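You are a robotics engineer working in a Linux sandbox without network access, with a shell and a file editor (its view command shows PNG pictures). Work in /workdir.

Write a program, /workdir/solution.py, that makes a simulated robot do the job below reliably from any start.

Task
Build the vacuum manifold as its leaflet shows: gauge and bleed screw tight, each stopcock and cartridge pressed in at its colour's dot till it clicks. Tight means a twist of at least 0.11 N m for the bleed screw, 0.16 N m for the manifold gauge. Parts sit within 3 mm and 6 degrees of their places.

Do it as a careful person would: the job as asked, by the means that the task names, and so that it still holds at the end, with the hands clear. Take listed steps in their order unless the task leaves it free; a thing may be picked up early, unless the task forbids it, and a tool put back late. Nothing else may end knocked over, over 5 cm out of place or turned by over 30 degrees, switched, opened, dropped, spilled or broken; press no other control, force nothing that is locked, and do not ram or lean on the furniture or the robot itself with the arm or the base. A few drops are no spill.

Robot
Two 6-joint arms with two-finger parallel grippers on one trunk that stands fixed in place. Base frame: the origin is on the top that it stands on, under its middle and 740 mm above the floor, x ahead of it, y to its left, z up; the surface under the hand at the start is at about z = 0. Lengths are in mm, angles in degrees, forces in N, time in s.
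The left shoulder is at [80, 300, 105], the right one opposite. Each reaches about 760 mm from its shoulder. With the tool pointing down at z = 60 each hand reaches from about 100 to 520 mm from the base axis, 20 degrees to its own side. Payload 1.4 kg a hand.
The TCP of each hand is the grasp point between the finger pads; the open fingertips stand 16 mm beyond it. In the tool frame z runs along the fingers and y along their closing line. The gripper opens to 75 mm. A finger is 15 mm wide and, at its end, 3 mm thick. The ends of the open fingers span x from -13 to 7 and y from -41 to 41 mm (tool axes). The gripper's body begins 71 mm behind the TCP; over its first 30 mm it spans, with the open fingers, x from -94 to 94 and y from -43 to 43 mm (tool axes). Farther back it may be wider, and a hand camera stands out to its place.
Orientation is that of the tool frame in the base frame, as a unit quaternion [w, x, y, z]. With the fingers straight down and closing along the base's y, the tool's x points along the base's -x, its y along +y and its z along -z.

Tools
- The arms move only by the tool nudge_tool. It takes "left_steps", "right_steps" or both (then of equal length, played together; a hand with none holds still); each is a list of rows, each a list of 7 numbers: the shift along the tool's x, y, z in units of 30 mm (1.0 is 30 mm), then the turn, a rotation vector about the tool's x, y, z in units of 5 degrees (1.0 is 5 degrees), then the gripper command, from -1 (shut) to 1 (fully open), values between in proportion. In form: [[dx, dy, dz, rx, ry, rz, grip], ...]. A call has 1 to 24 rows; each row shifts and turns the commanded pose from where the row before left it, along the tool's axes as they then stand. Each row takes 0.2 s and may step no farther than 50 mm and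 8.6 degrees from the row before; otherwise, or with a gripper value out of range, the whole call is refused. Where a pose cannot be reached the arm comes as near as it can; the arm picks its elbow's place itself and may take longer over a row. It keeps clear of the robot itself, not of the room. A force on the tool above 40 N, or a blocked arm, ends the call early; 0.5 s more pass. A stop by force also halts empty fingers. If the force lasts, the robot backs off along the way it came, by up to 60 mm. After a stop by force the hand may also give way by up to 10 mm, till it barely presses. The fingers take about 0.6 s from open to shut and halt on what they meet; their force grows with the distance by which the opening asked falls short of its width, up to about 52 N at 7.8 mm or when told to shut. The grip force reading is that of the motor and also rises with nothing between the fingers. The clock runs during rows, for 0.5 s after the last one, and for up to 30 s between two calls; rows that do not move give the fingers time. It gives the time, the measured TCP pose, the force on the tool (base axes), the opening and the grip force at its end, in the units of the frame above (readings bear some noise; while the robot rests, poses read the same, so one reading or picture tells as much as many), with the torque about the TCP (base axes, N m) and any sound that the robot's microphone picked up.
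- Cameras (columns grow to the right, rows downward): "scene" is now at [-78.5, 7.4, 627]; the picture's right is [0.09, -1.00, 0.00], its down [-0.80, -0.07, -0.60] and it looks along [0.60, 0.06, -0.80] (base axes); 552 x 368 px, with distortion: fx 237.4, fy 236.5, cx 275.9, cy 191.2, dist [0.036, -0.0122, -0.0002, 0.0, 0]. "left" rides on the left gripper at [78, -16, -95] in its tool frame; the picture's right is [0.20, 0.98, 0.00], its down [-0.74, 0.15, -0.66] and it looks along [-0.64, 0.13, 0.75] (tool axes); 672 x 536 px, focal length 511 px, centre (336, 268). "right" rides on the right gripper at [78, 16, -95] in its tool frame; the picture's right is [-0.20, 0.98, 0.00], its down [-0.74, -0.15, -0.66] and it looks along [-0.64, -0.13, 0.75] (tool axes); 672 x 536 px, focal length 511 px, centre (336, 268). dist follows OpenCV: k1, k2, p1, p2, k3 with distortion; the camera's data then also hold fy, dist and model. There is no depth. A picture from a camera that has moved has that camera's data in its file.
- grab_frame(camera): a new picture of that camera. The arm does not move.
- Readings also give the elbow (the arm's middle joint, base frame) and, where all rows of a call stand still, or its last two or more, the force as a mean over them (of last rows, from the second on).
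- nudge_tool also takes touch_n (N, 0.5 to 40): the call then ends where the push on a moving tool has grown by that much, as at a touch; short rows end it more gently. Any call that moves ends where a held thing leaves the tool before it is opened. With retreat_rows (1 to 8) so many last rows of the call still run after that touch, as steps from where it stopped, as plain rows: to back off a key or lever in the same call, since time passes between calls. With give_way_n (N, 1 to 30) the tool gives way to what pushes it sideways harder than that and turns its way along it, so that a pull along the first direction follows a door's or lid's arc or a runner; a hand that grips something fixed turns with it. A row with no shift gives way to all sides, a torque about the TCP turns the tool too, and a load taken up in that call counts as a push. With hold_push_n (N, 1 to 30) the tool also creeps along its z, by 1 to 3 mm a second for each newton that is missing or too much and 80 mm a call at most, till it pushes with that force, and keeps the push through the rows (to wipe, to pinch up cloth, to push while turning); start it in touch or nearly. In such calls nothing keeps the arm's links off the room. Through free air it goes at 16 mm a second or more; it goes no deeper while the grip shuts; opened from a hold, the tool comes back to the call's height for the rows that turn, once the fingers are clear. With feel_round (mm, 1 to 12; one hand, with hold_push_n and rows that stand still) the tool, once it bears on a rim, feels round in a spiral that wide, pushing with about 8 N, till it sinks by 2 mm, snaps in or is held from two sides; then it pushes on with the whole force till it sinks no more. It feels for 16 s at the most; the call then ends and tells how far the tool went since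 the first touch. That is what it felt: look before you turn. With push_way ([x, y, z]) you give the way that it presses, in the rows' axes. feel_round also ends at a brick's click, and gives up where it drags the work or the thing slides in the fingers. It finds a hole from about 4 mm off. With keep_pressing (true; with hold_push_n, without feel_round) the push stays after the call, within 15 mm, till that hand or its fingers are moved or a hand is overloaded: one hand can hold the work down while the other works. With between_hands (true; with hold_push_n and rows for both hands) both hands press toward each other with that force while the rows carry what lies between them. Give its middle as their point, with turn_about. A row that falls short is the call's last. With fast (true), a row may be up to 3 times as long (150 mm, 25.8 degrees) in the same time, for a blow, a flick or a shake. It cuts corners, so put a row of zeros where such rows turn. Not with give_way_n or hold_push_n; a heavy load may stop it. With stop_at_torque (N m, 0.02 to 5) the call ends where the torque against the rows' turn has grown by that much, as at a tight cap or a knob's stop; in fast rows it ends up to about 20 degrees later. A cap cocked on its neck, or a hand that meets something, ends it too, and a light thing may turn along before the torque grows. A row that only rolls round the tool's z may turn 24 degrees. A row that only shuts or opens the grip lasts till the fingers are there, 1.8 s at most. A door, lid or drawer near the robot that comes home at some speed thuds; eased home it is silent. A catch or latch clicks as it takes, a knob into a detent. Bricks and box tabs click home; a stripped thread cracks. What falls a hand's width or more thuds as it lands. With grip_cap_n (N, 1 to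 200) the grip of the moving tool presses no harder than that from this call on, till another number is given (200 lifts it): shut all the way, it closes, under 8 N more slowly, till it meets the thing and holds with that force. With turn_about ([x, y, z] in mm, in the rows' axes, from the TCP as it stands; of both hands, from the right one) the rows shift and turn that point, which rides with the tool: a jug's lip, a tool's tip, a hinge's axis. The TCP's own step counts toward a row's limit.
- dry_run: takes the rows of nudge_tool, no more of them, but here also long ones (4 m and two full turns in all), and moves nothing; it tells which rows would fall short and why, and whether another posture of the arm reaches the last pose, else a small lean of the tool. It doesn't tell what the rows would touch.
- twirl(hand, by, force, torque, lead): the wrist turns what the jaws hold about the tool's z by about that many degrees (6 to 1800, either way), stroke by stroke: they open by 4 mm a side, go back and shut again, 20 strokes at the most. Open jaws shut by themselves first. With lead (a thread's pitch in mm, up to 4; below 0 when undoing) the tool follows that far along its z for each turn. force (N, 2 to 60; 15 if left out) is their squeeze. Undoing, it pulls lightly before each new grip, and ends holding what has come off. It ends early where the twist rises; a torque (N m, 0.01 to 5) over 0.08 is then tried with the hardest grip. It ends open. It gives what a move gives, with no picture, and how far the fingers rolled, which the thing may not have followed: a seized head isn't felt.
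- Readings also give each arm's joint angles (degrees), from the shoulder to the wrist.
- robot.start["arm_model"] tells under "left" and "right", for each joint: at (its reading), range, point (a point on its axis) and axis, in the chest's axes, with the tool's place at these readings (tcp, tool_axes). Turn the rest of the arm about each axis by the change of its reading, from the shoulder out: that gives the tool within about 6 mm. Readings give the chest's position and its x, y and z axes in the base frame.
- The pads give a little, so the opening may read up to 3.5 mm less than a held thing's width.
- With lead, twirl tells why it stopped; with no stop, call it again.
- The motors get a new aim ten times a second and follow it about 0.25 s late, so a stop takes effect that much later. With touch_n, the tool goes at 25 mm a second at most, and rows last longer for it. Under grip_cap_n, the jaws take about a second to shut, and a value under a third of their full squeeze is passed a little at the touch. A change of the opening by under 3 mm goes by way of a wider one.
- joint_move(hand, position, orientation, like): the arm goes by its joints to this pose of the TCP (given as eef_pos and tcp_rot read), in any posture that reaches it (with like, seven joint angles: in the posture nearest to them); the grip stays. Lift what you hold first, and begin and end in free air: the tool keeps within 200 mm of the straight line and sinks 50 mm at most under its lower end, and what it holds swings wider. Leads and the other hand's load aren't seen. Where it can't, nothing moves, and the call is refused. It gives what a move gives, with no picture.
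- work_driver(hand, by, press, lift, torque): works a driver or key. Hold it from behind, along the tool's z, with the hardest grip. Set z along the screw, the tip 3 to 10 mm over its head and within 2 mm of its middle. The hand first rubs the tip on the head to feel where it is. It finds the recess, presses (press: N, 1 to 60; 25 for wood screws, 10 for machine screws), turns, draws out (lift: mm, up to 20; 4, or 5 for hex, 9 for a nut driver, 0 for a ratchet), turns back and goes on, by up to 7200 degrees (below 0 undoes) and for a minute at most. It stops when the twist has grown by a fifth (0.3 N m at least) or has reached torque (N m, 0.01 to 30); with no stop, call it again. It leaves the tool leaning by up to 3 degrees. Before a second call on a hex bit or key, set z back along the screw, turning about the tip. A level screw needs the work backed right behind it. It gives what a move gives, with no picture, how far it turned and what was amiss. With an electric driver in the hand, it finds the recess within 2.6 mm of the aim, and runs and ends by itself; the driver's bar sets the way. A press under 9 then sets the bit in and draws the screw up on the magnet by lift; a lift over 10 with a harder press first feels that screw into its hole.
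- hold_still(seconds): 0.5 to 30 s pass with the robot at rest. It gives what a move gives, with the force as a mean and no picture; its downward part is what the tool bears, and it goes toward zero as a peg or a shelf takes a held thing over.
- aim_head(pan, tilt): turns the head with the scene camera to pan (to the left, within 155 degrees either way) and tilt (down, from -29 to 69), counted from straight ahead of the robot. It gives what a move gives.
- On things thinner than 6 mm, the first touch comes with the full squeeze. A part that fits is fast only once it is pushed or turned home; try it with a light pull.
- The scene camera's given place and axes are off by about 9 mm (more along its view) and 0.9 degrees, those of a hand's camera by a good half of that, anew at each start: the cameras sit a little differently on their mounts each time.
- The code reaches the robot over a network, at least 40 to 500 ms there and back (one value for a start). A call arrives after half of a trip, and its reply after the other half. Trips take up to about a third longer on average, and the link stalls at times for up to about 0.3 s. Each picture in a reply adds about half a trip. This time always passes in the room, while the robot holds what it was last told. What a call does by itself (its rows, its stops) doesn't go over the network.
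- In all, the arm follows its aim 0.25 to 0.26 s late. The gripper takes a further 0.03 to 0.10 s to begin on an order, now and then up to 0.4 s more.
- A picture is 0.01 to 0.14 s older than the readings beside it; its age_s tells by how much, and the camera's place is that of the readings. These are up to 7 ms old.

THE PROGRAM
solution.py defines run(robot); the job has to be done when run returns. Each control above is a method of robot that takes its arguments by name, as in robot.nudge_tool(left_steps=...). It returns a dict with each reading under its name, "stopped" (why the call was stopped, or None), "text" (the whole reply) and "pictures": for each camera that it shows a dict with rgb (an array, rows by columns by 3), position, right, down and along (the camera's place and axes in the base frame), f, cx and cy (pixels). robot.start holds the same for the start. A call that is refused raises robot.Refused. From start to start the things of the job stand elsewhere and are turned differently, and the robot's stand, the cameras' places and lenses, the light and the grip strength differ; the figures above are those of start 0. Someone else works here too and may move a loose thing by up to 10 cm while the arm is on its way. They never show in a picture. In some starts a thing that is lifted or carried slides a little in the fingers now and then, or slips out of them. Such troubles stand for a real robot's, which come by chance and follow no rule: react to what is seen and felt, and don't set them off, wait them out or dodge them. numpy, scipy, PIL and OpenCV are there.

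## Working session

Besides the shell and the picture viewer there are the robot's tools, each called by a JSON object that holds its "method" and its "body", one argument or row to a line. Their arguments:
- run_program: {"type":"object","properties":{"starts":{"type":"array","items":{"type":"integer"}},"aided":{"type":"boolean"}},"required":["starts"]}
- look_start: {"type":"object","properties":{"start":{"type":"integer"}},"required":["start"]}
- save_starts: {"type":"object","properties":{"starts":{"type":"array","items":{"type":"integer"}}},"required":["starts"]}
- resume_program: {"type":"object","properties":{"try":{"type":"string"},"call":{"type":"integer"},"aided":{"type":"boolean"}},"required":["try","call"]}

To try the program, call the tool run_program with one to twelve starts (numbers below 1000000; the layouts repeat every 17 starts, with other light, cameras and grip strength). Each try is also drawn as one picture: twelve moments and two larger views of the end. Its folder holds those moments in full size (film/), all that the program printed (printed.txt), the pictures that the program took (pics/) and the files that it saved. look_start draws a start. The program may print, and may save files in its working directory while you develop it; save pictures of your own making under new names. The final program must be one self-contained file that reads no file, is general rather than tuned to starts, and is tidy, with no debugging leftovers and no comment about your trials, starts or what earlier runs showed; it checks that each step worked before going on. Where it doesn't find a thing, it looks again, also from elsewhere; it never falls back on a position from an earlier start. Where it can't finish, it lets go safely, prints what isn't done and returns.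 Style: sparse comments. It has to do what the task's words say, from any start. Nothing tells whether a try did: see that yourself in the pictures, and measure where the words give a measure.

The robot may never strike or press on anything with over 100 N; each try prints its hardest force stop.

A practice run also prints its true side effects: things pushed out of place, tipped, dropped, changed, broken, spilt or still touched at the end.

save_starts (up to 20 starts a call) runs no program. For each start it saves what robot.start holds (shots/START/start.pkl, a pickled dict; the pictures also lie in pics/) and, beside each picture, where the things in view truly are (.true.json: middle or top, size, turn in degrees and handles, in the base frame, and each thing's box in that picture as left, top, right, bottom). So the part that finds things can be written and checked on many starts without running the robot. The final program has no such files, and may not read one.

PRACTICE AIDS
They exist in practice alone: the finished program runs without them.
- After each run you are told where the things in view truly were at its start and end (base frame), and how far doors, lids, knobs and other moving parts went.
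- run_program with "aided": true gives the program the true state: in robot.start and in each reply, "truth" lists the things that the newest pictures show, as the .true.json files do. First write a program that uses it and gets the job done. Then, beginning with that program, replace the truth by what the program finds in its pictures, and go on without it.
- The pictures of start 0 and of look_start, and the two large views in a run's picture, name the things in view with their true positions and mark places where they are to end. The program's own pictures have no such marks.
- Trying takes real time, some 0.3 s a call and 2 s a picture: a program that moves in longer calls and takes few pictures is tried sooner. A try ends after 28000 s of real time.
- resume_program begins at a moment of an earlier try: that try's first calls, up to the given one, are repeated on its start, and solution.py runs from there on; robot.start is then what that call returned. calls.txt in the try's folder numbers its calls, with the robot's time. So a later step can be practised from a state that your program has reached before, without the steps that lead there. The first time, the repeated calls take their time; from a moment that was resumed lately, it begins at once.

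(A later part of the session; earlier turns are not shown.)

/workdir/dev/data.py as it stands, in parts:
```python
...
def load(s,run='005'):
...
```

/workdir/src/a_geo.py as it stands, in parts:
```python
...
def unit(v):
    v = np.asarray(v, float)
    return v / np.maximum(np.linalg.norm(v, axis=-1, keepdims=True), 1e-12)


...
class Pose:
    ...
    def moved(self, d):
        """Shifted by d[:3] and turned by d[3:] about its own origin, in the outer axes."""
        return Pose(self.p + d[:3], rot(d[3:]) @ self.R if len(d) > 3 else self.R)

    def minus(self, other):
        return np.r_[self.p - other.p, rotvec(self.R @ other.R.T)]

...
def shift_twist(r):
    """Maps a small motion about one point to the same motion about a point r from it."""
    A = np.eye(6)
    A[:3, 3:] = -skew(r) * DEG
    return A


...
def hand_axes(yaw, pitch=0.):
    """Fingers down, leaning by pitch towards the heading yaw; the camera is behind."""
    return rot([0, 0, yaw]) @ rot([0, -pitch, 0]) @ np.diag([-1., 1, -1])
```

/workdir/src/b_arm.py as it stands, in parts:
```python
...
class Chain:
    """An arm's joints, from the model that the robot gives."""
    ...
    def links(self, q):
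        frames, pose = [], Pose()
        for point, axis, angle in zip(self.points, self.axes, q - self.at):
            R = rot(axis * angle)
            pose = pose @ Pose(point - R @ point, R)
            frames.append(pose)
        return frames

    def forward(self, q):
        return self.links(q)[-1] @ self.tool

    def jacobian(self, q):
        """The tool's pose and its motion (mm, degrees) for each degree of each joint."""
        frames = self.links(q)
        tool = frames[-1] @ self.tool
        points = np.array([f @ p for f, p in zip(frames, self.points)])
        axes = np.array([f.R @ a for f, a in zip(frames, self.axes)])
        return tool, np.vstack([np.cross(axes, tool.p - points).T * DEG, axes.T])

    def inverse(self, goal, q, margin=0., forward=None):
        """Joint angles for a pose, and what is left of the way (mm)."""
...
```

```bash
cd /workdir && cat > dev/t6.py <<'EOF'
exec(open('dev/ba.py').read())
M={k:Pose(*v) for k,v in pickle.load(open('dev/mounts.pkl','rb')).items()}
C,Bd=pickle.load(open('dev/cams.pkl','rb'))
def grav(ch,q):
    fr=ch.links(q); P=np.array([f@p for f,p in zip(fr,ch.points)]); A=np.array([f.R@a for f,a in zip(fr,ch.axes)]); t=fr[-1]@ch.tool
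    ms=[(1,1.47,(P[1]+P[2])/2),(2,.98,(P[2]+P[3])/2),(3,.47,(P[3]+P[4])/2),(4,.4,P[5]),(5,.7,t@[-40,0,-95])]
    return np.array([sum(m*9.81*np.cross(c-P[j],-Z)@A[j] for k,m,c in ms if k>=j)/1000 for j in range(6)])
data={}
for s in [0,3,7,10]:
  st=pickle.load(open(f'shots/{s}/start.pkl','rb'))
  for side in ['right','left']:
    ch=Chain(st,side); rows=[]
    for (ss,i),(p,R,H,m) in C.items():
        if ss!=s or m['side']!=side: continue
        Cv=np.linalg.inv(H+np.eye(6)*1e-6)
        if np.trace(Cv[:3,:3])**.5>2: continue
        h=np.array(m['hist']); d=np.zeros(6)
        for j in range(6):
            b=0
            for a in np.diff(h[:,j]): b=np.clip(b+a,-.3,.3)
            d[j]=b/.3
        rows.append((m['q'],Pose(p,R),Cv,d,grav(ch,m['q'])))
    data[(s,side)]=(ch,rows)
def solve(terms,key,show=False):
    ch,rows=data[key]; 
    sig=dict(off=[3]*6,tool=[3,3,3,3,3,3],base=[2,2,2,1,1,1],back=[.3]*6,grav=[.3]*6,gain=[.02]*6,link=[2]*4)
    S=np.concatenate([sig[t] for t in terms]); x=np.zeros(len(S))
    def pred(x,q,d,g):
        v={};k=0
        for t in terms: v[t]=x[k:k+len(sig[t])]; k+=len(sig[t])
        z=np.zeros(6); dq=v.get('off',z)+v.get('back',z)*d+v.get('grav',z)*g+v.get('gain',z)*(q-[50,25,75,70,90,0])
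        T=ch.forward(q+dq)
        if 'link' in v:
            fr=ch.links(q); P=np.array([f@p for f,p in zip(fr,ch.points)]); T=Pose(T.p+sum(v['link'][i]*unit(P[i+1]-P[i]) for i in range(4)),T.R)
        b=Pose(ch.points[0])
        return b.moved(v.get('base',z))@b.inv()@T@Pose().moved(v.get('tool',z))@M[key]
    for it in range(3):
        H=np.diag(1/S**2); b=-x/S**2; res=[]
        for q,cam,Cv,d,g in rows:
            p0=pred(x,q,d,g); J=np.array([pred(x+e*1e-3,q,d,g).minus(p0)/1e-3 for e in np.eye(len(x))]).T
            W=np.linalg.inv(Cv+np.diag([.4,.4,.4,.08,.08,.08])**2); r=cam.minus(p0); W=W/(1+r@W@r/30)
            H+=J.T@W@J; b+=J.T@W@r; res.append(shift_twist((p0@M[key].inv()).p-p0.p)@r)
        x+=np.linalg.solve(H,b)
    if show: print(key,*[f'\n   {t} {x[sum(len(sig[u]) for u in terms[:i]):][:len(sig[t])]}' for i,t in enumerate(terms)])
    return np.array(res)
if __name__=='__main__':
  for terms in [['off'],['off','tool'],['off','tool','back'],['off','tool','back','grav'],['off','tool','back','grav','base'],['off','tool','back','grav','base','gain','link']]:
    r=np.vstack([solve(terms,k,len(terms)==4) for k in data]); print(terms,np.median(np.abs(r),0)*1.48)
EOF
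python3 dev/t6.py
```

```text
['off'] [1.17 2.13 1.71 0.23 0.23 0.24]
['off', 'tool'] [1.26 1.7  1.43 0.23 0.23 0.25]
['off', 'tool', 'back'] [0.9  1.69 1.25 0.21 0.24 0.13]
(0, 'right') 
   off [ 1.08 -1.57  2.24 -1.94  1.05 -0.1 ] 
   tool [ 0.73 -0.05 -0.91  0.23 -0.08 -0.06] 
   back [-0.09 -0.02 -0.04 -0.03 -0.09 -0.09] 
   grav [ 0.    0.09 -0.2   0.89  0.02 -0.  ]
(0, 'left') 
   off [-0.95  2.54 -3.27  2.56  1.78  0.18] 
   tool [ 0.15  0.06 -3.08 -0.11  0.05 -0.23] 
   back [-0.22 -0.08 -0.03 -0.11 -0.09 -0.1 ] 
   grav [ 0.   -0.07  0.39 -0.35  0.45 -0.02]
(3, 'right') 
   off [-0.78  3.04  0.41  2.05  0.85 -1.89] 
   tool [-0.16 -0.89 -3.59  0.05  0.14 -1.21] 
   back [-0.25  0.04  0.1  -0.07 -0.2  -0.09] 
   grav [ 0.   -0.1  -0.25  0.25 -0.2   0.  ]
(3, 'left') 
   off [-1.08  2.16  0.24  1.8  -0.39 -1.04] 
   tool [ 0.39  0.29 -0.03 -0.05  0.12  0.82] 
   back [-0.18 -0.08 -0.05 -0.04 -0.11 -0.06] 
   grav [ 0.   -0.1  -0.22  0.2  -0.42  0.01]
(7, 'right') 
   off [-0.86  0.95  2.68  0.57 -1.15 -1.37] 
   tool [ 0.75 -1.06 -1.6   0.24  0.15 -0.55] 
   back [-0.2  -0.08 -0.03 -0.04 -0.08 -0.1 ] 
   grav [ 0.   -0.05 -0.4   0.28 -0.18 -0.03]
(7, 'left') 
   off [ 0.94 -1.47  4.02 -2.87  0.69  0.93] 
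   tool [ 0.27 -0.33 -3.31 -0.24 -0.2  -0.67] 
   back [-0.11 -0.08 -0.09 -0.03 -0.05 -0.06] 
   grav [ 0.    0.06 -0.34  0.48  0.29  0.02]
(10, 'right') 
   off [-0.69  2.2  -1.23  3.43  2.15 -0.54] 
   tool [ 0.38 -1.34  2.84 -0.03  0.04  0.49] 
   back [-0.22 -0.07 -0.03 -0.05 -0.06 -0.05] 
   grav [ 0.   -0.06 -0.09  0.62 -0.15  0.  ]
(10, 'left') 
   off [-0.1  -0.14  1.26 -0.33  0.61  1.63] 
   tool [ 0.35 -0.84 -1.52 -0.36  0.   -0.98] 
   back [-0.13 -0.07 -0.02 -0.07 -0.02 -0.01] 
   grav [ 0.    0.03 -0.08  0.19  0.15  0.02]
['off', 'tool', 'back', 'grav'] [0.85 1.69 0.97 0.2  0.19 0.13]
['off', 'tool', 'back', 'grav', 'base'] [0.28 0.28 0.37 0.06 0.1  0.05]
['off', 'tool', 'back', 'grav', 'base', 'gain', 'link'] [0.26 0.31 0.28 0.06 0.09 0.05]
```

```bash
cd /workdir && sed -i 's/base=\[2,2,2,1,1,1\]/base=[15,15,15,4,4,.01]/; s/tool=\[3,3,3,3,3,3\]/tool=[1,1,1,.3,.3,.3]/; s/off=\[3\]\*6/off=[4]*6/' dev/t6.py && cat > dev/t7.py <<'EOF'
exec(open('dev/t6.py').read().split("if __name__=='__main__':\n  for terms")[0])
for terms in [['off','base'],['off','base','back'],['off','base','back','tool'],['off','base','back','tool','grav'],['off','base','back','tool','gain'],['off','base','back','tool','link']]:
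    r=np.vstack([solve(terms,k,terms[-1]=='grav') for k in data]); print(terms,np.median(np.abs(r),0)*1.48)
EOF
python3 dev/t7.py | sed 's/ *$//' | tr '\n' '~' | sed 's/~   / /g' | tr '~' '\n'
```

```text
['off', 'base'] [1.06 0.97 0.47 0.16 0.21 0.23]
['off', 'base', 'back'] [0.71 0.63 0.41 0.13 0.19 0.06]
['off', 'base', 'back', 'tool'] [0.28 0.36 0.36 0.1  0.14 0.05]
(0, 'right') off [ 0.19 -0.23  0.86 -1.75  0.58 -0.97] base [-5.79  1.25 -0.3  -0.08 -0.59  0.  ] back [-0.14 -0.01 -0.   -0.02 -0.09 -0.05] tool [ 0.74 -0.37 -0.49  0.09  0.03  0.02] grav [ 0.    0.04 -0.11  0.69  0.37  0.  ]
(0, 'left') off [ 0.25  0.02 -0.39  3.21  1.09  1.64] base [15.26 -0.51 -4.44 -0.17 -1.14 -0.  ] back [-0.18 -0.09 -0.01 -0.04 -0.1  -0.06] tool [ 0.55  0.35 -0.71 -0.23 -0.05 -0.03] grav [0.   0.07 0.16 0.16 0.69 0.  ]
(3, 'right') off [ 0.08  0.37  0.34  2.34 -0.17 -2.19] base [12.29  1.14 -1.91 -0.41 -0.89  0.  ] back [-0.19 -0.05 -0.   -0.02 -0.09 -0.05] tool [ 0.76 -0.61 -0.75  0.17  0.04  0.03] grav [0.   0.03 0.03 0.76 0.38 0.02]
(3, 'left') off [-0.6   0.71 -0.02  1.84 -1.21 -1.34] base [ 9.24 -0.6  -3.65 -0.11 -1.25  0.  ] back [-0.16 -0.06 -0.   -0.04 -0.09 -0.05] tool [ 0.82  0.18 -1.57 -0.12  0.11 -0.  ] grav [0.   0.04 0.06 0.36 0.43 0.01]
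(7, 'right') off [-0.59  0.66 -0.15  1.6  -2.03 -1.54] base [ 6.06 -1.57 -4.97 -0.01 -1.36 -0.  ] back [-0.16 -0.04 -0.   -0.04 -0.08 -0.06] tool [ 0.76 -0.62 -0.69  0.21  0.08  0.03] grav [ 0.    0.04  0.01  0.52  0.63 -0.01]
(7, 'left') off [ 0.31  0.37  0.42 -1.92  0.07  1.03] base [-5.33  1.56 -1.87 -0.08 -0.86 -0.  ] back [-0.17 -0.03 -0.02 -0.03 -0.09 -0.03] tool [ 0.56  0.34 -1.39 -0.2  -0.08 -0.03] grav [ 0.    0.02 -0.05  0.41  0.33 -0.  ]
(10, 'right') off [0.46 0.49 0.32 3.24 1.29 1.15] base [14.71  0.37 -4.58 -0.05 -1.01  0.  ] back [-0.16 -0.03 -0.02 -0.04 -0.05 -0.04] tool [ 0.64 -0.55 -0.9   0.14  0.03  0.04] grav [ 0.    0.03 -0.04  0.56  0.79  0.01]
(10, 'left') off [-0.09  0.39 -0.23  0.16 -0.05  2.64] base [ 2.28  0.84 -2.29 -0.05 -1.24  0.  ] back [-0.15 -0.04 -0.01 -0.06 -0.06 -0.04] tool [ 0.49  0.19 -0.67 -0.14  0.03 -0.03] grav [0.   0.05 0.13 0.34 0.77 0.  ]
['off', 'base', 'back', 'tool', 'grav'] [0.27 0.28 0.31 0.06 0.09 0.05]
['off', 'base', 'back', 'tool', 'gain'] [0.27 0.27 0.29 0.06 0.1  0.05]
['off', 'base', 'back', 'tool', 'link'] [0.26 0.31 0.35 0.1  0.14 0.05]
```

```bash
cd /workdir && cat > dev/t8.py <<'EOF'
exec(open('dev/ba.py').read())
L=pickle.load(open('runs/004_start0/log.pkl','rb')); last=None
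for l in L:
    if 't' in l: cur=(l['t'],l['left_eef_pos'],l['right_eef_pos'])
    c=[t['centre'] for t in l.get('truth',[]) if 'chamber' in t['name']]
    if c and c!=last: print(prev if last else '',cur,c); last=c
    prev=cur
E=[];Tq=[];Q=[]
for s in [0,3,10]:
    D=pickle.load(open(f'runs/005_start{s}/log.pkl','rb'))
    for side in ['left','right']:
        ch=Chain(D['start'],side)
        for l in D['log']:
            if l['side']!=side or l['tag']=='pic': continue
            r=l['r']; q=np.array(r[side+'_joint angles'])[JOINTS]; _,J=ch.jacobian(q)
            tau=J[:3].T@np.array(r[side+'_ft_force'])/DEG/1000+J[3:].T@np.array(r[side+'_wrist_torque'])
            E.append(l['qc']-q); Tq.append(tau); Q.append(l['tag'])
E=np.array(E);Tq=np.array(Tq)
for j in range(6):
    a=np.polyfit(E[:,j],Tq[:,j],1); print(j,'K Nm/rad',a[0]/DEG,'bias',a[1],'corr',np.corrcoef(E[:,j],Tq[:,j])[0,1])
st=pickle.load(open('shots/0/start.pkl','rb'))
ch=Chain(st,'left')
for (x,y) in [(504,15),(520,0),(515,83),(540,0),(560,30),(460,10)]:
  for off in [0,30,60]:
    out=[]
    for pitch in [10,20,30,35,40,50]:
        ok=[z for z in range(50,200,10) if ch.inverse(Pose([x,y+off,z],hand_axes(-90,pitch)),ch.at+[30,20,-20,0,0,0],1)[1]<.5]
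        out.append(f'{pitch}:{max(ok) if ok else "-"}')
    print(x,y,off,out)
EOF
python3 dev/t8.py
```

```text
 (1.3, [398.1, 294.9, 111.9], [381.3, -249.8, 168.1]) [[515.0, 83.0, 37.0]]
(26.4, [398.1, 294.9, 111.9], [520.8, -108.8, 122.5]) (28.6, [398.1, 295.0, 111.9], [420.8, -54.5, 145.5]) [[528.0, 129.0, 37.0]]
0 K Nm/rad -4.070102108836346 bias 0.010878158721786506 corr -0.1688129193688403
1 K Nm/rad -0.23460325313587907 bias 0.027916455475873972 corr -0.034410204995124406
2 K Nm/rad -3.3672744790784495 bias 0.052962763816878936 corr -0.14146557727519982
3 K Nm/rad 2.109241759825321 bias 0.011849276971263019 corr 0.08187450074867385
4 K Nm/rad 0.6150982414290661 bias -0.008450411690208468 corr 0.04470491875815916
5 K Nm/rad -0.8185788145726214 bias 0.005068833401115622 corr -0.14737924043116402
504 15 0 ['10:-', '20:-', '30:90', '35:110', '40:130', '50:180']
504 15 30 ['10:-', '20:60', '30:110', '35:130', '40:150', '50:180']
504 15 60 ['10:-', '20:80', '30:120', '35:140', '40:150', '50:190']
520 0 0 ['10:-', '20:-', '30:-', '35:70', '40:100', '50:150']
520 0 30 ['10:-', '20:-', '30:70', '35:90', '40:120', '50:160']
520 0 60 ['10:-', '20:-', '30:90', '35:110', '40:130', '50:160']
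515 83 0 ['10:-', '20:70', '30:110', '35:120', '40:140', '50:170']
515 83 30 ['10:50', '20:80', '30:110', '35:130', '40:140', '50:160']
515 83 60 ['10:70', '20:90', '30:110', '35:120', '40:130', '50:150']
540 0 0 ['10:-', '20:-', '30:-', '35:-', '40:50', '50:110']
540 0 30 ['10:-', '20:-', '30:-', '35:50', '40:70', '50:120']
540 0 60 ['10:-', '20:-', '30:50', '35:70', '40:90', '50:130']
560 30 0 ['10:-', '20:-', '30:-', '35:-', '40:-', '50:80']
560 30 30 ['10:-', '20:-', '30:-', '35:-', '40:-', '50:90']
560 30 60 ['10:-', '20:-', '30:-', '35:-', '40:60', '50:90']
460 10 0 ['10:50', '20:100', '30:150', '35:170', '40:190', '50:190']
460 10 30 ['10:80', '20:120', '30:160', '35:180', '40:190', '50:190']
460 10 60 ['10:100', '20:130', '30:170', '35:180', '40:190', '50:190']
```

```bash
cd /workdir && ls -la . src dev runs | head -100 && cat src/a_geo.py src/b_arm.py
```

```text
.:
total 44
drwxr-xr-x  9 agent agent 4096 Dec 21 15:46 .
drwxr-xr-x 22 root  root  4096 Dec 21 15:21 ..
drwxr-xr-x  2 agent agent 4096 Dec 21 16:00 dev
drwxr-xr-x  2 agent agent 4096 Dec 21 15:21 pics
drwxr-xr-x  9 agent agent 4096 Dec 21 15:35 runs
drwxr-xr-x 19 agent agent 4096 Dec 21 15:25 shots
-rw-r--r--  1 agent agent 6724 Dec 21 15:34 solution.py
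drwxr-xr-x  2 agent agent 4096 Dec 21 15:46 src
drwxr-xr-x  3 agent agent 4096 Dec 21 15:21 start0
drwxr-xr-x  2 agent agent 4096 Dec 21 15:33 v

dev:
total 668
drwxr-xr-x 2 agent agent   4096 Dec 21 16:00 .
drwxr-xr-x 9 agent agent   4096 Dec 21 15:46 ..
-rw-r--r-- 1 agent agent    848 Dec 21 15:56 G.json
-rw-r--r-- 1 agent agent    784 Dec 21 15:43 an1.py
-rw-r--r-- 1 agent agent   3879 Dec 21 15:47 ba.py
-rw-r--r-- 1 agent agent   3326 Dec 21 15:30 base0.py
-rw-r--r-- 1 agent agent 587463 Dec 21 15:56 cams.pkl
-rw-r--r-- 1 agent agent    422 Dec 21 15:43 data.py
-rw-r--r-- 1 agent agent   2804 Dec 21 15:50 gshapes.py
-rw-r--r-- 1 agent agent   2675 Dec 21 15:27 kin0.py
-rw-r--r-- 1 agent agent    847 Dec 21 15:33 mont.py
-rw-r--r-- 1 agent agent   5777 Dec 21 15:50 mounts.pkl
-rw-r--r-- 1 agent agent   1782 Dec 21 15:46 t1.py
-rw-r--r-- 1 agent agent   2308 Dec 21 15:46 t2.py
-rw-r--r-- 1 agent agent   1291 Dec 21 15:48 t3.py
-rw-r--r-- 1 agent agent   2377 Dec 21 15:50 t4.py
-rw-r--r-- 1 agent agent   1045 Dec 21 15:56 t5.py
-rw-r--r-- 1 agent agent   2754 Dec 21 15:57 t6.py
-rw-r--r-- 1 agent agent    379 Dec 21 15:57 t7.py
-rw-r--r-- 1 agent agent   1411 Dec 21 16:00 t8.py
-rw-r--r-- 1 agent agent   2447 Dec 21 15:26 x0.py
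-rw-r--r-- 1 agent agent   1196 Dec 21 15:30 x1.py
-rw-r--r-- 1 agent agent   3398 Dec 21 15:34 x2.py

runs:
total 36
drwxr-xr-x 9 agent agent 4096 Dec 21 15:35 .
drwxr-xr-x 9 agent agent 4096 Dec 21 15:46 ..
drwxr-xr-x 3 agent agent 4096 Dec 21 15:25 002_start1
drwxr-xr-x 4 agent agent 4096 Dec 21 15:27 003_start0
drwxr-xr-x 4 agent agent 4096 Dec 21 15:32 004_start0
drwxr-xr-x 4 agent agent 4096 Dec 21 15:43 005_start0
drwxr-xr-x 4 agent agent 4096 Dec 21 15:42 005_start10
drwxr-xr-x 4 agent agent 4096 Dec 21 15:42 005_start3
drwxr-xr-x 4 agent agent 4096 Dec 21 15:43 005_start7

src:
total 36
drwxr-xr-x 2 agent agent  4096 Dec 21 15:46 .
drwxr-xr-x 9 agent agent  4096 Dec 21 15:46 ..
-rw-r--r-- 1 agent agent  2159 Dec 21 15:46 a_geo.py
-rw-r--r-- 1 agent agent  2154 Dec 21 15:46 b_arm.py
-rw-r--r-- 1 agent agent 16419 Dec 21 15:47 c_vision.py
import numpy as np
import cv2
from scipy.spatial.transform import Rotation

X, Y, Z = np.eye(3)
DEG = np.pi / 180


# ---------------------------------------------------------------- geometry

def unit(v):
    v = np.asarray(v, float)
    return v / np.maximum(np.linalg.norm(v, axis=-1, keepdims=True), 1e-12)


def norm(v):
    return float(np.linalg.norm(v))


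def rot(v):
    """Rotation matrix of a rotation vector in degrees."""
    return cv2.Rodrigues(np.asarray(v, float) * DEG)[0]


def rotvec(R):
    return Rotation.from_matrix(R).as_rotvec(degrees=True)


def skew(v):
    return np.array([[0, -v[2], v[1]], [v[2], 0, -v[0]], [-v[1], v[0], 0.]])


def wrap(angle, period=360.):
    return (angle + period / 2) % period - period / 2


class Pose:
    def __init__(self, p=(0, 0, 0), R=None):
        self.p = np.array(p, float)
        self.R = np.eye(3) if R is None else np.array(R, float)

    def __matmul__(self, other):
        if isinstance(other, Pose):
            return Pose(self.R @ other.p + self.p, self.R @ other.R)
        return np.asarray(other, float) @ self.R.T + self.p

    def inv(self):
        return Pose(-self.R.T @ self.p, self.R.T)

    def moved(self, d):
        """Shifted by d[:3] and turned by d[3:] about its own origin, in the outer axes."""
        return Pose(self.p + d[:3], rot(d[3:]) @ self.R if len(d) > 3 else self.R)

    def minus(self, other):
        return np.r_[self.p - other.p, rotvec(self.R @ other.R.T)]

    @property
    def yaw(self):
        return np.arctan2(self.R[1, 0], self.R[0, 0]) / DEG

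    @property
    def tilt(self):
        return np.arccos(np.clip(self.R[2, 2], -1, 1)) / DEG


def flat(x, y, z=0., yaw=0.):
    return Pose([x, y, z], rot([0, 0, yaw]))


def shift_twist(r):
    """Maps a small motion about one point to the same motion about a point r from it."""
    A = np.eye(6)
    A[:3, 3:] = -skew(r) * DEG
    return A


def turn_twist(R):
    return np.kron(np.eye(2), R)


def hand_axes(yaw, pitch=0.):
    """Fingers down, leaning by pitch towards the heading yaw; the camera is behind."""
    return rot([0, 0, yaw]) @ rot([0, -pitch, 0]) @ np.diag([-1., 1, -1])


# ---------------------------------------------------------------- kinematics

JOINTS = [0, 1, 3, 4, 5, 6]


class Chain:
    """An arm's joints, from the model that the robot gives."""

    def __init__(self, start, side):
        model = start['arm_model'][side]
        chest = np.array(start['chest position'])
        self.at = np.array(model['at'])[JOINTS]
        self.range = np.array(model['range'])[JOINTS]
        self.points = np.array(model['point'])[JOINTS] + chest
        self.axes = unit(np.array(model['axis'])[JOINTS])
        self.tool = Pose(model['tcp'] + chest, Rotation.from_matrix(np.array(model['tool_axes']).T).as_matrix())

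    def links(self, q):
        frames, pose = [], Pose()
        for point, axis, angle in zip(self.points, self.axes, q - self.at):
            R = rot(axis * angle)
            pose = pose @ Pose(point - R @ point, R)
            frames.append(pose)
        return frames

    def forward(self, q):
        return self.links(q)[-1] @ self.tool

    def jacobian(self, q):
        """The tool's pose and its motion (mm, degrees) for each degree of each joint."""
        frames = self.links(q)
        tool = frames[-1] @ self.tool
        points = np.array([f @ p for f, p in zip(frames, self.points)])
        axes = np.array([f.R @ a for f, a in zip(frames, self.axes)])
        return tool, np.vstack([np.cross(axes, tool.p - points).T * DEG, axes.T])

    def inverse(self, goal, q, margin=0., forward=None):
        """Joint angles for a pose, and what is left of the way (mm)."""
        scale = np.array([1, 1, 1, 3.5, 3.5, 3.5])
        for _ in range(40):
            pose, J = self.jacobian(q)
            miss = goal.minus(forward(q) if forward else pose) * scale
            if norm(miss) < .02:
                break
            J = J * scale[:, None]
            step = np.linalg.solve(J.T @ J + .003 * np.eye(6), J.T @ miss)
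            step *= min(1, 25 / np.abs(step).max())
            new = np.clip(q + step, self.range[:, 0] + margin, self.range[:, 1] - margin)
            if np.abs(new - q).max() < 1e-3:
                break
            q = new
        return q, norm(miss)
```

```bash
cd /workdir && cat src/c_vision.py
```

```text
# ---------------------------------------------------------------- shapes

def outline(x, y, lx, ly, r, step):
    """Points, outward normals and spacing round a rounded rectangle or a circle."""
    pts, out = [], []
    for k in range(4):
        n, t = rot([0, 0, 90 * k]).T[:2]
        a, b = (lx / 2, ly / 2) if k % 2 == 0 else (ly / 2, lx / 2)
        count = int(round(2 * (b - r) / step))
        for s in (np.arange(count) + .5) / max(count, 1):
            pts.append(n * a + t * (b - r) * (2 * s - 1))
            out.append(n)
        count = max(int(round(1.57 * r / step)), 4 if a == b == r else 2) if r else 0
        for s in (np.arange(count) + .5) / max(count, 1) * np.pi / 2:
            out.append(n * np.cos(s) + t * np.sin(s))
            pts.append(n * (a - r) + t * (b - r) + out[-1] * r)
    return np.array(pts) + [x, y, 0], np.array(out)


class Shape:
    """The edges of a thing with the colours on their two sides, and the solids that hide what is behind."""
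    RIM, MARK, LIMB, LINE, WIRE = range(5)

    def __init__(self):
        self.edges = {}
        self.solids = []

    def add(self, kind, pts, a, b, inner, outer=None, weight=1., owner=-1, radius=0., crease=0.):
        n = len(pts)
        new = dict(kind=kind, weight=weight, owner=owner, radius=radius, crease=crease)
        new = {k: np.full(n, v) for k, v in new.items()}
        for k, v in dict(p=pts, a=a, b=b, inner=inner, outer=(-1, -1, -1) if outer is None else outer).items():
            new[k] = np.broadcast_to(np.asarray(v, float), (n, 3))
        for k, v in new.items():
            self.edges[k] = np.concatenate([self.edges[k], v]) if k in self.edges else v

    def solid(self, kind, data, colour):
        self.solids.append((kind, data, np.array(colour, float)))
        return len(self.solids) - 1

    def box(self, x, y, lx, ly, z0, z1, colour):
        normals = np.vstack([np.eye(3), -np.eye(3)])
        return self.solid('hull', (normals, np.array([x + lx / 2, y + ly / 2, z1, lx / 2 - x, ly / 2 - y, -z0])), colour)

    def slab(self, x, y, lx, ly, r, z0, z1, colour, top=1., foot=.5, crease=.5, step=4.):
        own = self.box(x, y, lx, ly, z0, z1, colour)
        pts, out = outline(x, y, lx, ly, r, step)
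        if top:
            self.add(self.RIM, pts + Z * z1, Z, out, colour, weight=top, owner=own, crease=crease)
        if foot:
            self.add(self.RIM, pts + Z * z0, -Z, out, colour, weight=foot, owner=own)

    def drum(self, r, z0, z1, colour, top=1., foot=1., limb=1., crease=0., step=2., x=0., y=0.):
        own = self.solid('drum', (x, y, r, z0, z1), colour)
        pts, out = outline(x, y, 2 * r, 2 * r, r, step)
        if top:
            self.add(self.RIM, pts + Z * z1, Z, out, colour, weight=top, owner=own, crease=crease)
        if foot:
            self.add(self.RIM, pts + Z * z0, -Z, out, colour, weight=foot, owner=own)
        count = max(1, int((z1 - z0) / step))
        axis = np.array([[x, y, z0 + (z1 - z0) * (i + .5) / count] for i in range(count)])
        for side in (1, -1) if limb else ():
            self.add(self.LIMB, axis, Z * side, Z, colour, weight=limb, owner=own, radius=r)
        return own

    def mark(self, x, y, lx, ly, r, z, inner, outer, weight=1., step=2.5):
        pts, out = outline(x, y, lx, ly, r, step)
        self.add(self.MARK, pts + Z * z, Z, out, inner, outer, weight)

    def disc(self, x, y, r, z, inner, outer, weight=1.):
        self.mark(x, y, 2 * r, 2 * r, r, z, inner, outer, weight)

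    def band(self, r, z, below, above, weight=1., step=2.):
        pts, out = outline(0, 0, 2 * r, 2 * r, r, step)
        self.add(self.MARK, pts + Z * z, out, Z, below, above, weight)

    def hits(self, origin, rays):
        """Distance along each ray to each solid, and whether it enters by the top."""
        for kind, data, colour in self.solids:
            if kind == 'hull':
                normals, offsets = data
            else:
                normals, offsets = np.array([Z, -Z]), np.array([data[4], -data[3]])
            slope = rays @ normals.T
            slope[np.abs(slope) < 1e-9] = 1e-9
            t = (offsets - normals @ origin) / slope
            enter = np.where(slope < 0, t, -np.inf).max(1)
            leave = np.where(slope > 0, t, np.inf).min(1)
            if kind == 'drum':
                o = origin[:2] - data[:2]
                a = np.maximum((rays[:, :2] ** 2).sum(1), 1e-12)
                b = rays[:, :2] @ o
                disc = b * b - a * (o @ o - data[2] ** 2)
                root = np.sqrt(np.maximum(disc, 0))
                enter = np.maximum(enter, (-b - root) / a)
                leave = np.where(disc > 0, np.minimum(leave, (-b + root) / a), -np.inf)
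            yield np.where((enter < leave) & (enter > 0), enter, np.inf), colour


# ---------------------------------------------------------------- pictures

def shade(rgb):
    return np.log(np.asarray(rgb, np.float32) + 14)


def contrast(d):
    """A difference of shades with brightness counting less than hue."""
    return d - .55 * d.mean(-1, keepdims=True)


class Picture:
    def __init__(self, data, pose):
        self.rgb = np.ascontiguousarray(data['rgb']).astype(np.float32)
        self.pose = pose
        self.f = np.array([data['f'], data.get('fy', data['f'])])
        self.c = np.array([data['cx'], data['cy']]) - .5
        self.dist = np.array(data.get('dist', np.zeros(5)), float)
        self.size = np.array(self.rgb.shape[1::-1])
        self.blurs = {}

    def blurred(self, sigma):
        if sigma not in self.blurs:
            self.blurs[sigma] = contrast(shade(cv2.GaussianBlur(self.rgb, (0, 0), sigma)))
        return self.blurs[sigma]

    def project(self, pts):
        c = (np.asarray(pts, float) - self.pose.p) @ self.pose.R
        xy = c[..., :2] / np.maximum(c[..., 2:], 1.)
        r2 = np.minimum((xy ** 2).sum(-1, keepdims=True), 3.)
        return xy * (1 + self.dist[0] * r2 + self.dist[1] * r2 * r2) * self.f + self.c

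    def rays(self, uv):
        xy = seen = (np.asarray(uv, float) - self.c) / self.f
        for _ in range(4):
            r2 = (xy ** 2).sum(-1, keepdims=True)
            xy = seen / (1 + self.dist[0] * r2 + self.dist[1] * r2 * r2)
        return unit(np.concatenate([xy, np.ones_like(xy[..., :1])], -1) @ self.pose.R.T)

    def on_plane(self, uv, z):
        d = self.rays(uv)
        return self.pose.p + d * (z - self.pose.p[2]) / np.minimum(d[..., 2:], -1e-3)

    def inside(self, uv, margin=3):
        return ((uv > margin) & (uv < self.size - 1 - margin)).all(-1)

    def flow(self, pts, centre):
        """Pixel motion of the points for a small motion about the centre: n by 2 by 6."""
        uv = self.project(pts)
        shift = np.stack([self.project(pts + .01 * e) - uv for e in np.eye(3)], -1) / .01
        turn = np.stack([np.cross(e, pts - centre) for e in np.eye(3)], -1) * DEG
        return np.concatenate([shift, shift @ turn], -1)


def lookup(image, uv):
    shape = uv.shape[:-1]
    uv = uv.reshape(shape[0], -1, 2).astype(np.float32)
    return cv2.remap(image, uv, None, cv2.INTER_LINEAR, borderMode=cv2.BORDER_REPLICATE).reshape(shape + (-1,))


class Edges:
    """The edge points of a shape that a picture should show, given the other things in the scene."""

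    def __init__(self, pic, shape, pose, scene, limit=None):
        e = shape.edges
        eye = pose.inv() @ pic.pose.p
        p, a, b, kind = e['p'].copy(), e['a'], e['b'].copy(), e['kind']
        limb, line, rim = kind == Shape.LIMB, kind == Shape.LINE, kind == Shape.RIM
        tangent = unit(np.cross(a, b))
        if limb.any():
            to_eye = (eye - p[limb]) * [1, 1, 0]
            c = np.minimum(e['radius'][limb] / np.linalg.norm(to_eye, axis=1), .99)[:, None]
            b[limb] = unit(to_eye) * c + np.cross(a[limb], unit(to_eye)) * np.sqrt(1 - c * c)
            p[limb] += b[limb] * e['radius'][limb, None]
            tangent[limb] = Z
        view = unit(eye - p)
        front_a, front_b = (a * view).sum(1), (b * view).sum(1)
        crease = rim & (front_a > 0) & (front_b > 0)
        keep = np.where(rim, np.maximum(front_a, front_b) > 0, (kind != Shape.MARK) | (front_a > .15))
        weight = e['weight'] * np.where(crease, e['crease'] * (np.minimum(front_a, front_b) > .15), 1)
        outward = np.where((rim & ~crease)[:, None], a + b, b)
        inner, outer = e['inner'].copy(), e['outer'].copy()
        inner[rim & (front_a < .05) | limb] *= .8
        outer[crease] = inner[crease] * .7
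        pts = pose @ p
        uv = pic.project(pts)
        along = unit(pic.project(pts + .1 * tangent @ pose.R.T) - uv)
        normal = along[:, ::-1] * [1, -1]
        normal *= np.sign(((pic.project(pts + .1 * outward @ pose.R.T) - uv) * normal).sum(1))[:, None]
        depth = (pts - pic.pose.p) @ pic.pose.R[:, 2]
        index = np.nonzero(keep & (weight > 0) & pic.inside(uv, 5) & (depth > 30))[0]
        n = len(index)
        reach = np.linalg.norm(pts[index] - pic.pose.p, axis=1)
        rays = pic.rays(np.vstack([uv[index] + s * normal[index] for s in (0, 2.5, -2.5)]))
        hidden, nearest, behind = np.zeros(n, bool), np.full(n, np.inf), np.tile(TABLE, (n, 1)).astype(float)
        for other, at in [(shape, pose)] + [s for s in scene if s[1] is not pose]:
            for i, (t, colour) in enumerate(other.hits(at.inv() @ pic.pose.p, rays @ at.R)):
                t = t.reshape(3, n)
                if at is pose:
                    t = np.where(e['owner'][index] == i, np.inf, t)
                    hidden |= t[0] < reach - 1.5
                else:
                    hidden |= t.min(0) < reach - 3.5
                behind[t[1] < nearest] = colour
                nearest = np.minimum(nearest, t[1])
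        outer = np.where(outer[index, :1] < 0, behind, outer[index])
        step = contrast(shade(inner[index]) - shade(outer))
        good = np.nonzero(~hidden & (np.linalg.norm(step, axis=1) > .1))[0]
        if limit and len(good) > limit:
            good = good[np.linspace(0, len(good) - 1, limit).astype(int)]
        self.index = index = index[good]
        self.pts, self.uv, self.normal = pts[index], uv[index], normal[index]
        self.step, self.weight, self.line = step[good], weight[index], line[index]
        self.inner, self.outer = inner[index], outer[good]
        self.n = len(index)

    def match(self, inside, middle, outside):
        """How well the shades across each edge agree with what is expected there, from 0 to 1."""
        extra = (None,) * (inside.ndim - 2)
        step = self.step[(slice(None),) + extra]
        size = np.linalg.norm(step, axis=-1)
        seen = inside - outside
        along = (seen * step).sum(-1) / size
        cos = along / (np.linalg.norm(seen, axis=-1) + .02)
        score = np.maximum(cos, 0) ** 3 * np.tanh(np.maximum(along, 0) / (.35 * size + .03))
        if self.line.any():
            dip = np.minimum(inside.mean(-1), outside.mean(-1)) - middle.mean(-1)
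            score = np.where(self.line[(slice(None),) + extra], np.tanh(np.maximum(dip, 0) / .09), score)
        return score

    def score(self, pic, shifts, scale):
        """Mean agreement for each of many guesses; shifts is points by guesses by 2."""
        image = pic.blurred(scale * .6)
        uv = self.uv[:, None] + shifts
        across = self.normal[:, None] * np.where(self.line, max(1.5 * scale, self.line_width(pic)), scale)[:, None, None]
        middle = lookup(image, uv) if self.line.any() else None
        score = self.match(lookup(image, uv - across), middle, lookup(image, uv + across))
        return self.weight @ np.where(pic.inside(uv), score, .15) / self.weight.sum()

    def line_width(self, pic):
        return 3.5 * pic.f[0] / np.median(np.linalg.norm(self.pts - pic.pose.p, axis=1))

    def profiles(self, pic, span):
        """Offset along its normal and quality of each candidate edge near each point."""
        gap = int(round(2 * max(self.line_width(pic), 2))) if self.line.any() else 3
        pad = gap + 4
        s = np.arange(-2 * span - pad, 2 * span + pad + 1) / 2
        uv = self.uv[:, None] + s[None, :, None] * self.normal[:, None]
        side = self.normal[:, None, ::-1] * [1, -1]
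        rgb = sum(lookup(pic.rgb, uv + k * side) for k in (-1, 0, 1)) / 3
        level = contrast(shade(rgb))

        def cut(a, k):
            return a[:, pad + k:a.shape[1] - pad + k]
        line = self.line[:, None, None]
        quality = self.match(np.where(line, cut(level, -gap), cut(level, -3)), cut(level, 0),
                             np.where(line, cut(level, gap), cut(level, 3)))
        strength = np.linalg.norm(cut(rgb, -2) - cut(rgb, 2), axis=-1)
        if self.line.any():
            grey = cv2.blur(rgb.mean(-1), (gap // 2 * 2 + 1, 1))
            dark = np.minimum(cut(grey, -gap), cut(grey, gap))
            floor = cv2.blur(np.minimum(rgb.mean(-1), cv2.erode(rgb.mean(-1), np.ones((1, 2 * gap + 1))) + 18), (gap // 2 * 2 + 1, 1))
            strength = np.where(self.line[:, None], np.maximum(dark - cut(grey, 0), 0) * 0 + 300 - cut(floor, 0), strength)
        left, mid, right = strength[:, :-2], strength[:, 1:-1], strength[:, 2:]
        peak = (mid >= left) & (mid > right)
        offset = s[pad + 1:-pad - 1] + .25 * (left - right) / np.where(peak, left - 2 * mid + right, -1)
        return offset, np.where(peak, quality[:, 1:-1], 0)


def search(pic, edges, centre, cov, rng):
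    """The small motion that brings the edges onto the picture, sought over the whole spread cov."""
    flow = pic.flow(edges.pts, centre)
    root = np.linalg.cholesky(cov + 1e-9 * np.eye(6))
    basis = flow @ root
    _, sv, axes = np.linalg.svd(basis.reshape(-1, 6) / np.sqrt(edges.n), full_matrices=False)
    basis = basis @ axes.T
    guesses, spread = np.zeros((1, 6)), np.ones(6) * 1.3
    scales = [s for s in (8, 4.5, 2.5) if sv[0] > s] + [1.5]
    for i, scale in enumerate(scales):
        for count in (3000, 700) if i == 0 and scale > 2 else (600, 400):
            tries = guesses[rng.integers(len(guesses), size=count)] + rng.normal(size=(count, 6)) * spread
            tries[:len(guesses)] = guesses
            value = edges.score(pic, (basis @ tries.T).transpose(0, 2, 1), scale) - .002 * (tries ** 2).sum(1)
            guesses = tries[np.argsort(-value)[:12]]
            spread = np.minimum(.6 * scale / np.maximum(sv, 1e-6), .6)
    return root @ axes.T @ guesses[0]


def fit(pic, shape, pose, cov, scene, rng):
    """Fits a shape to a picture near the expected pose; None if too little of it is in view."""
    def placed(d):
        return pose.moved(d)
    others = [s for s in scene if s[1] is not pose]
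    d = np.zeros(6)
    edges = Edges(pic, shape, placed(d), others, 160)
    if edges.n < 12:
        return None
    d = search(pic, edges, pose.p, cov, rng)
    prior = np.linalg.inv(cov + 1e-9 * np.eye(6))
    for span, sigmas in ((7, (2.5, 2, 1.5, 1.2)), (4, (1.5, 1.1, .8, .7, .7))):
        at = placed(d)
        edges = Edges(pic, shape, at, others)
        if edges.n < 12:
            return None
        offset, quality = edges.profiles(pic, span)
        J = np.einsum('nk,nkj->nj', edges.normal, pic.flow(edges.pts, at.p))
        e, rows = np.zeros(6), np.arange(edges.n)
        for sigma in sigmas:
            miss = offset - (J @ e)[:, None]
            slack = np.where(edges.line, 1.6, 1)[:, None] * sigma
            chance = quality * np.exp(-.5 * (miss / slack) ** 2 / 1.5)
            best = chance.argmax(1)
            found, sure = offset[rows, best], chance[rows, best]
            w = edges.weight * sure / (sure + .08) / (slack[:, 0] / sigma) ** 2
            w = w / np.sqrt(1 + w.sum() / 40) / .6 ** 2
            info, pull = J.T @ (w[:, None] * J), J.T @ (w * found)
            e = np.linalg.solve(info + prior, pull - prior @ d)
        start, d = d, placed(d).moved(e).minus(pose)
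    ok = sure > .2
    share = float(edges.weight @ ok / edges.weight.sum())
    return Fit(placed(d), d, info, pull + info @ start, share, int(ok.sum()), float(d @ prior @ d), edges, found, w)


class Fit:
    def __init__(self, pose, motion, info, pull, share, count, surprise, edges, found, weight):
        self.pose, self.motion, self.info, self.pull = pose, motion, info, pull
        self.share, self.count, self.surprise = share, count, surprise
        self.edges, self.found, self.weight = edges, found, weight
```

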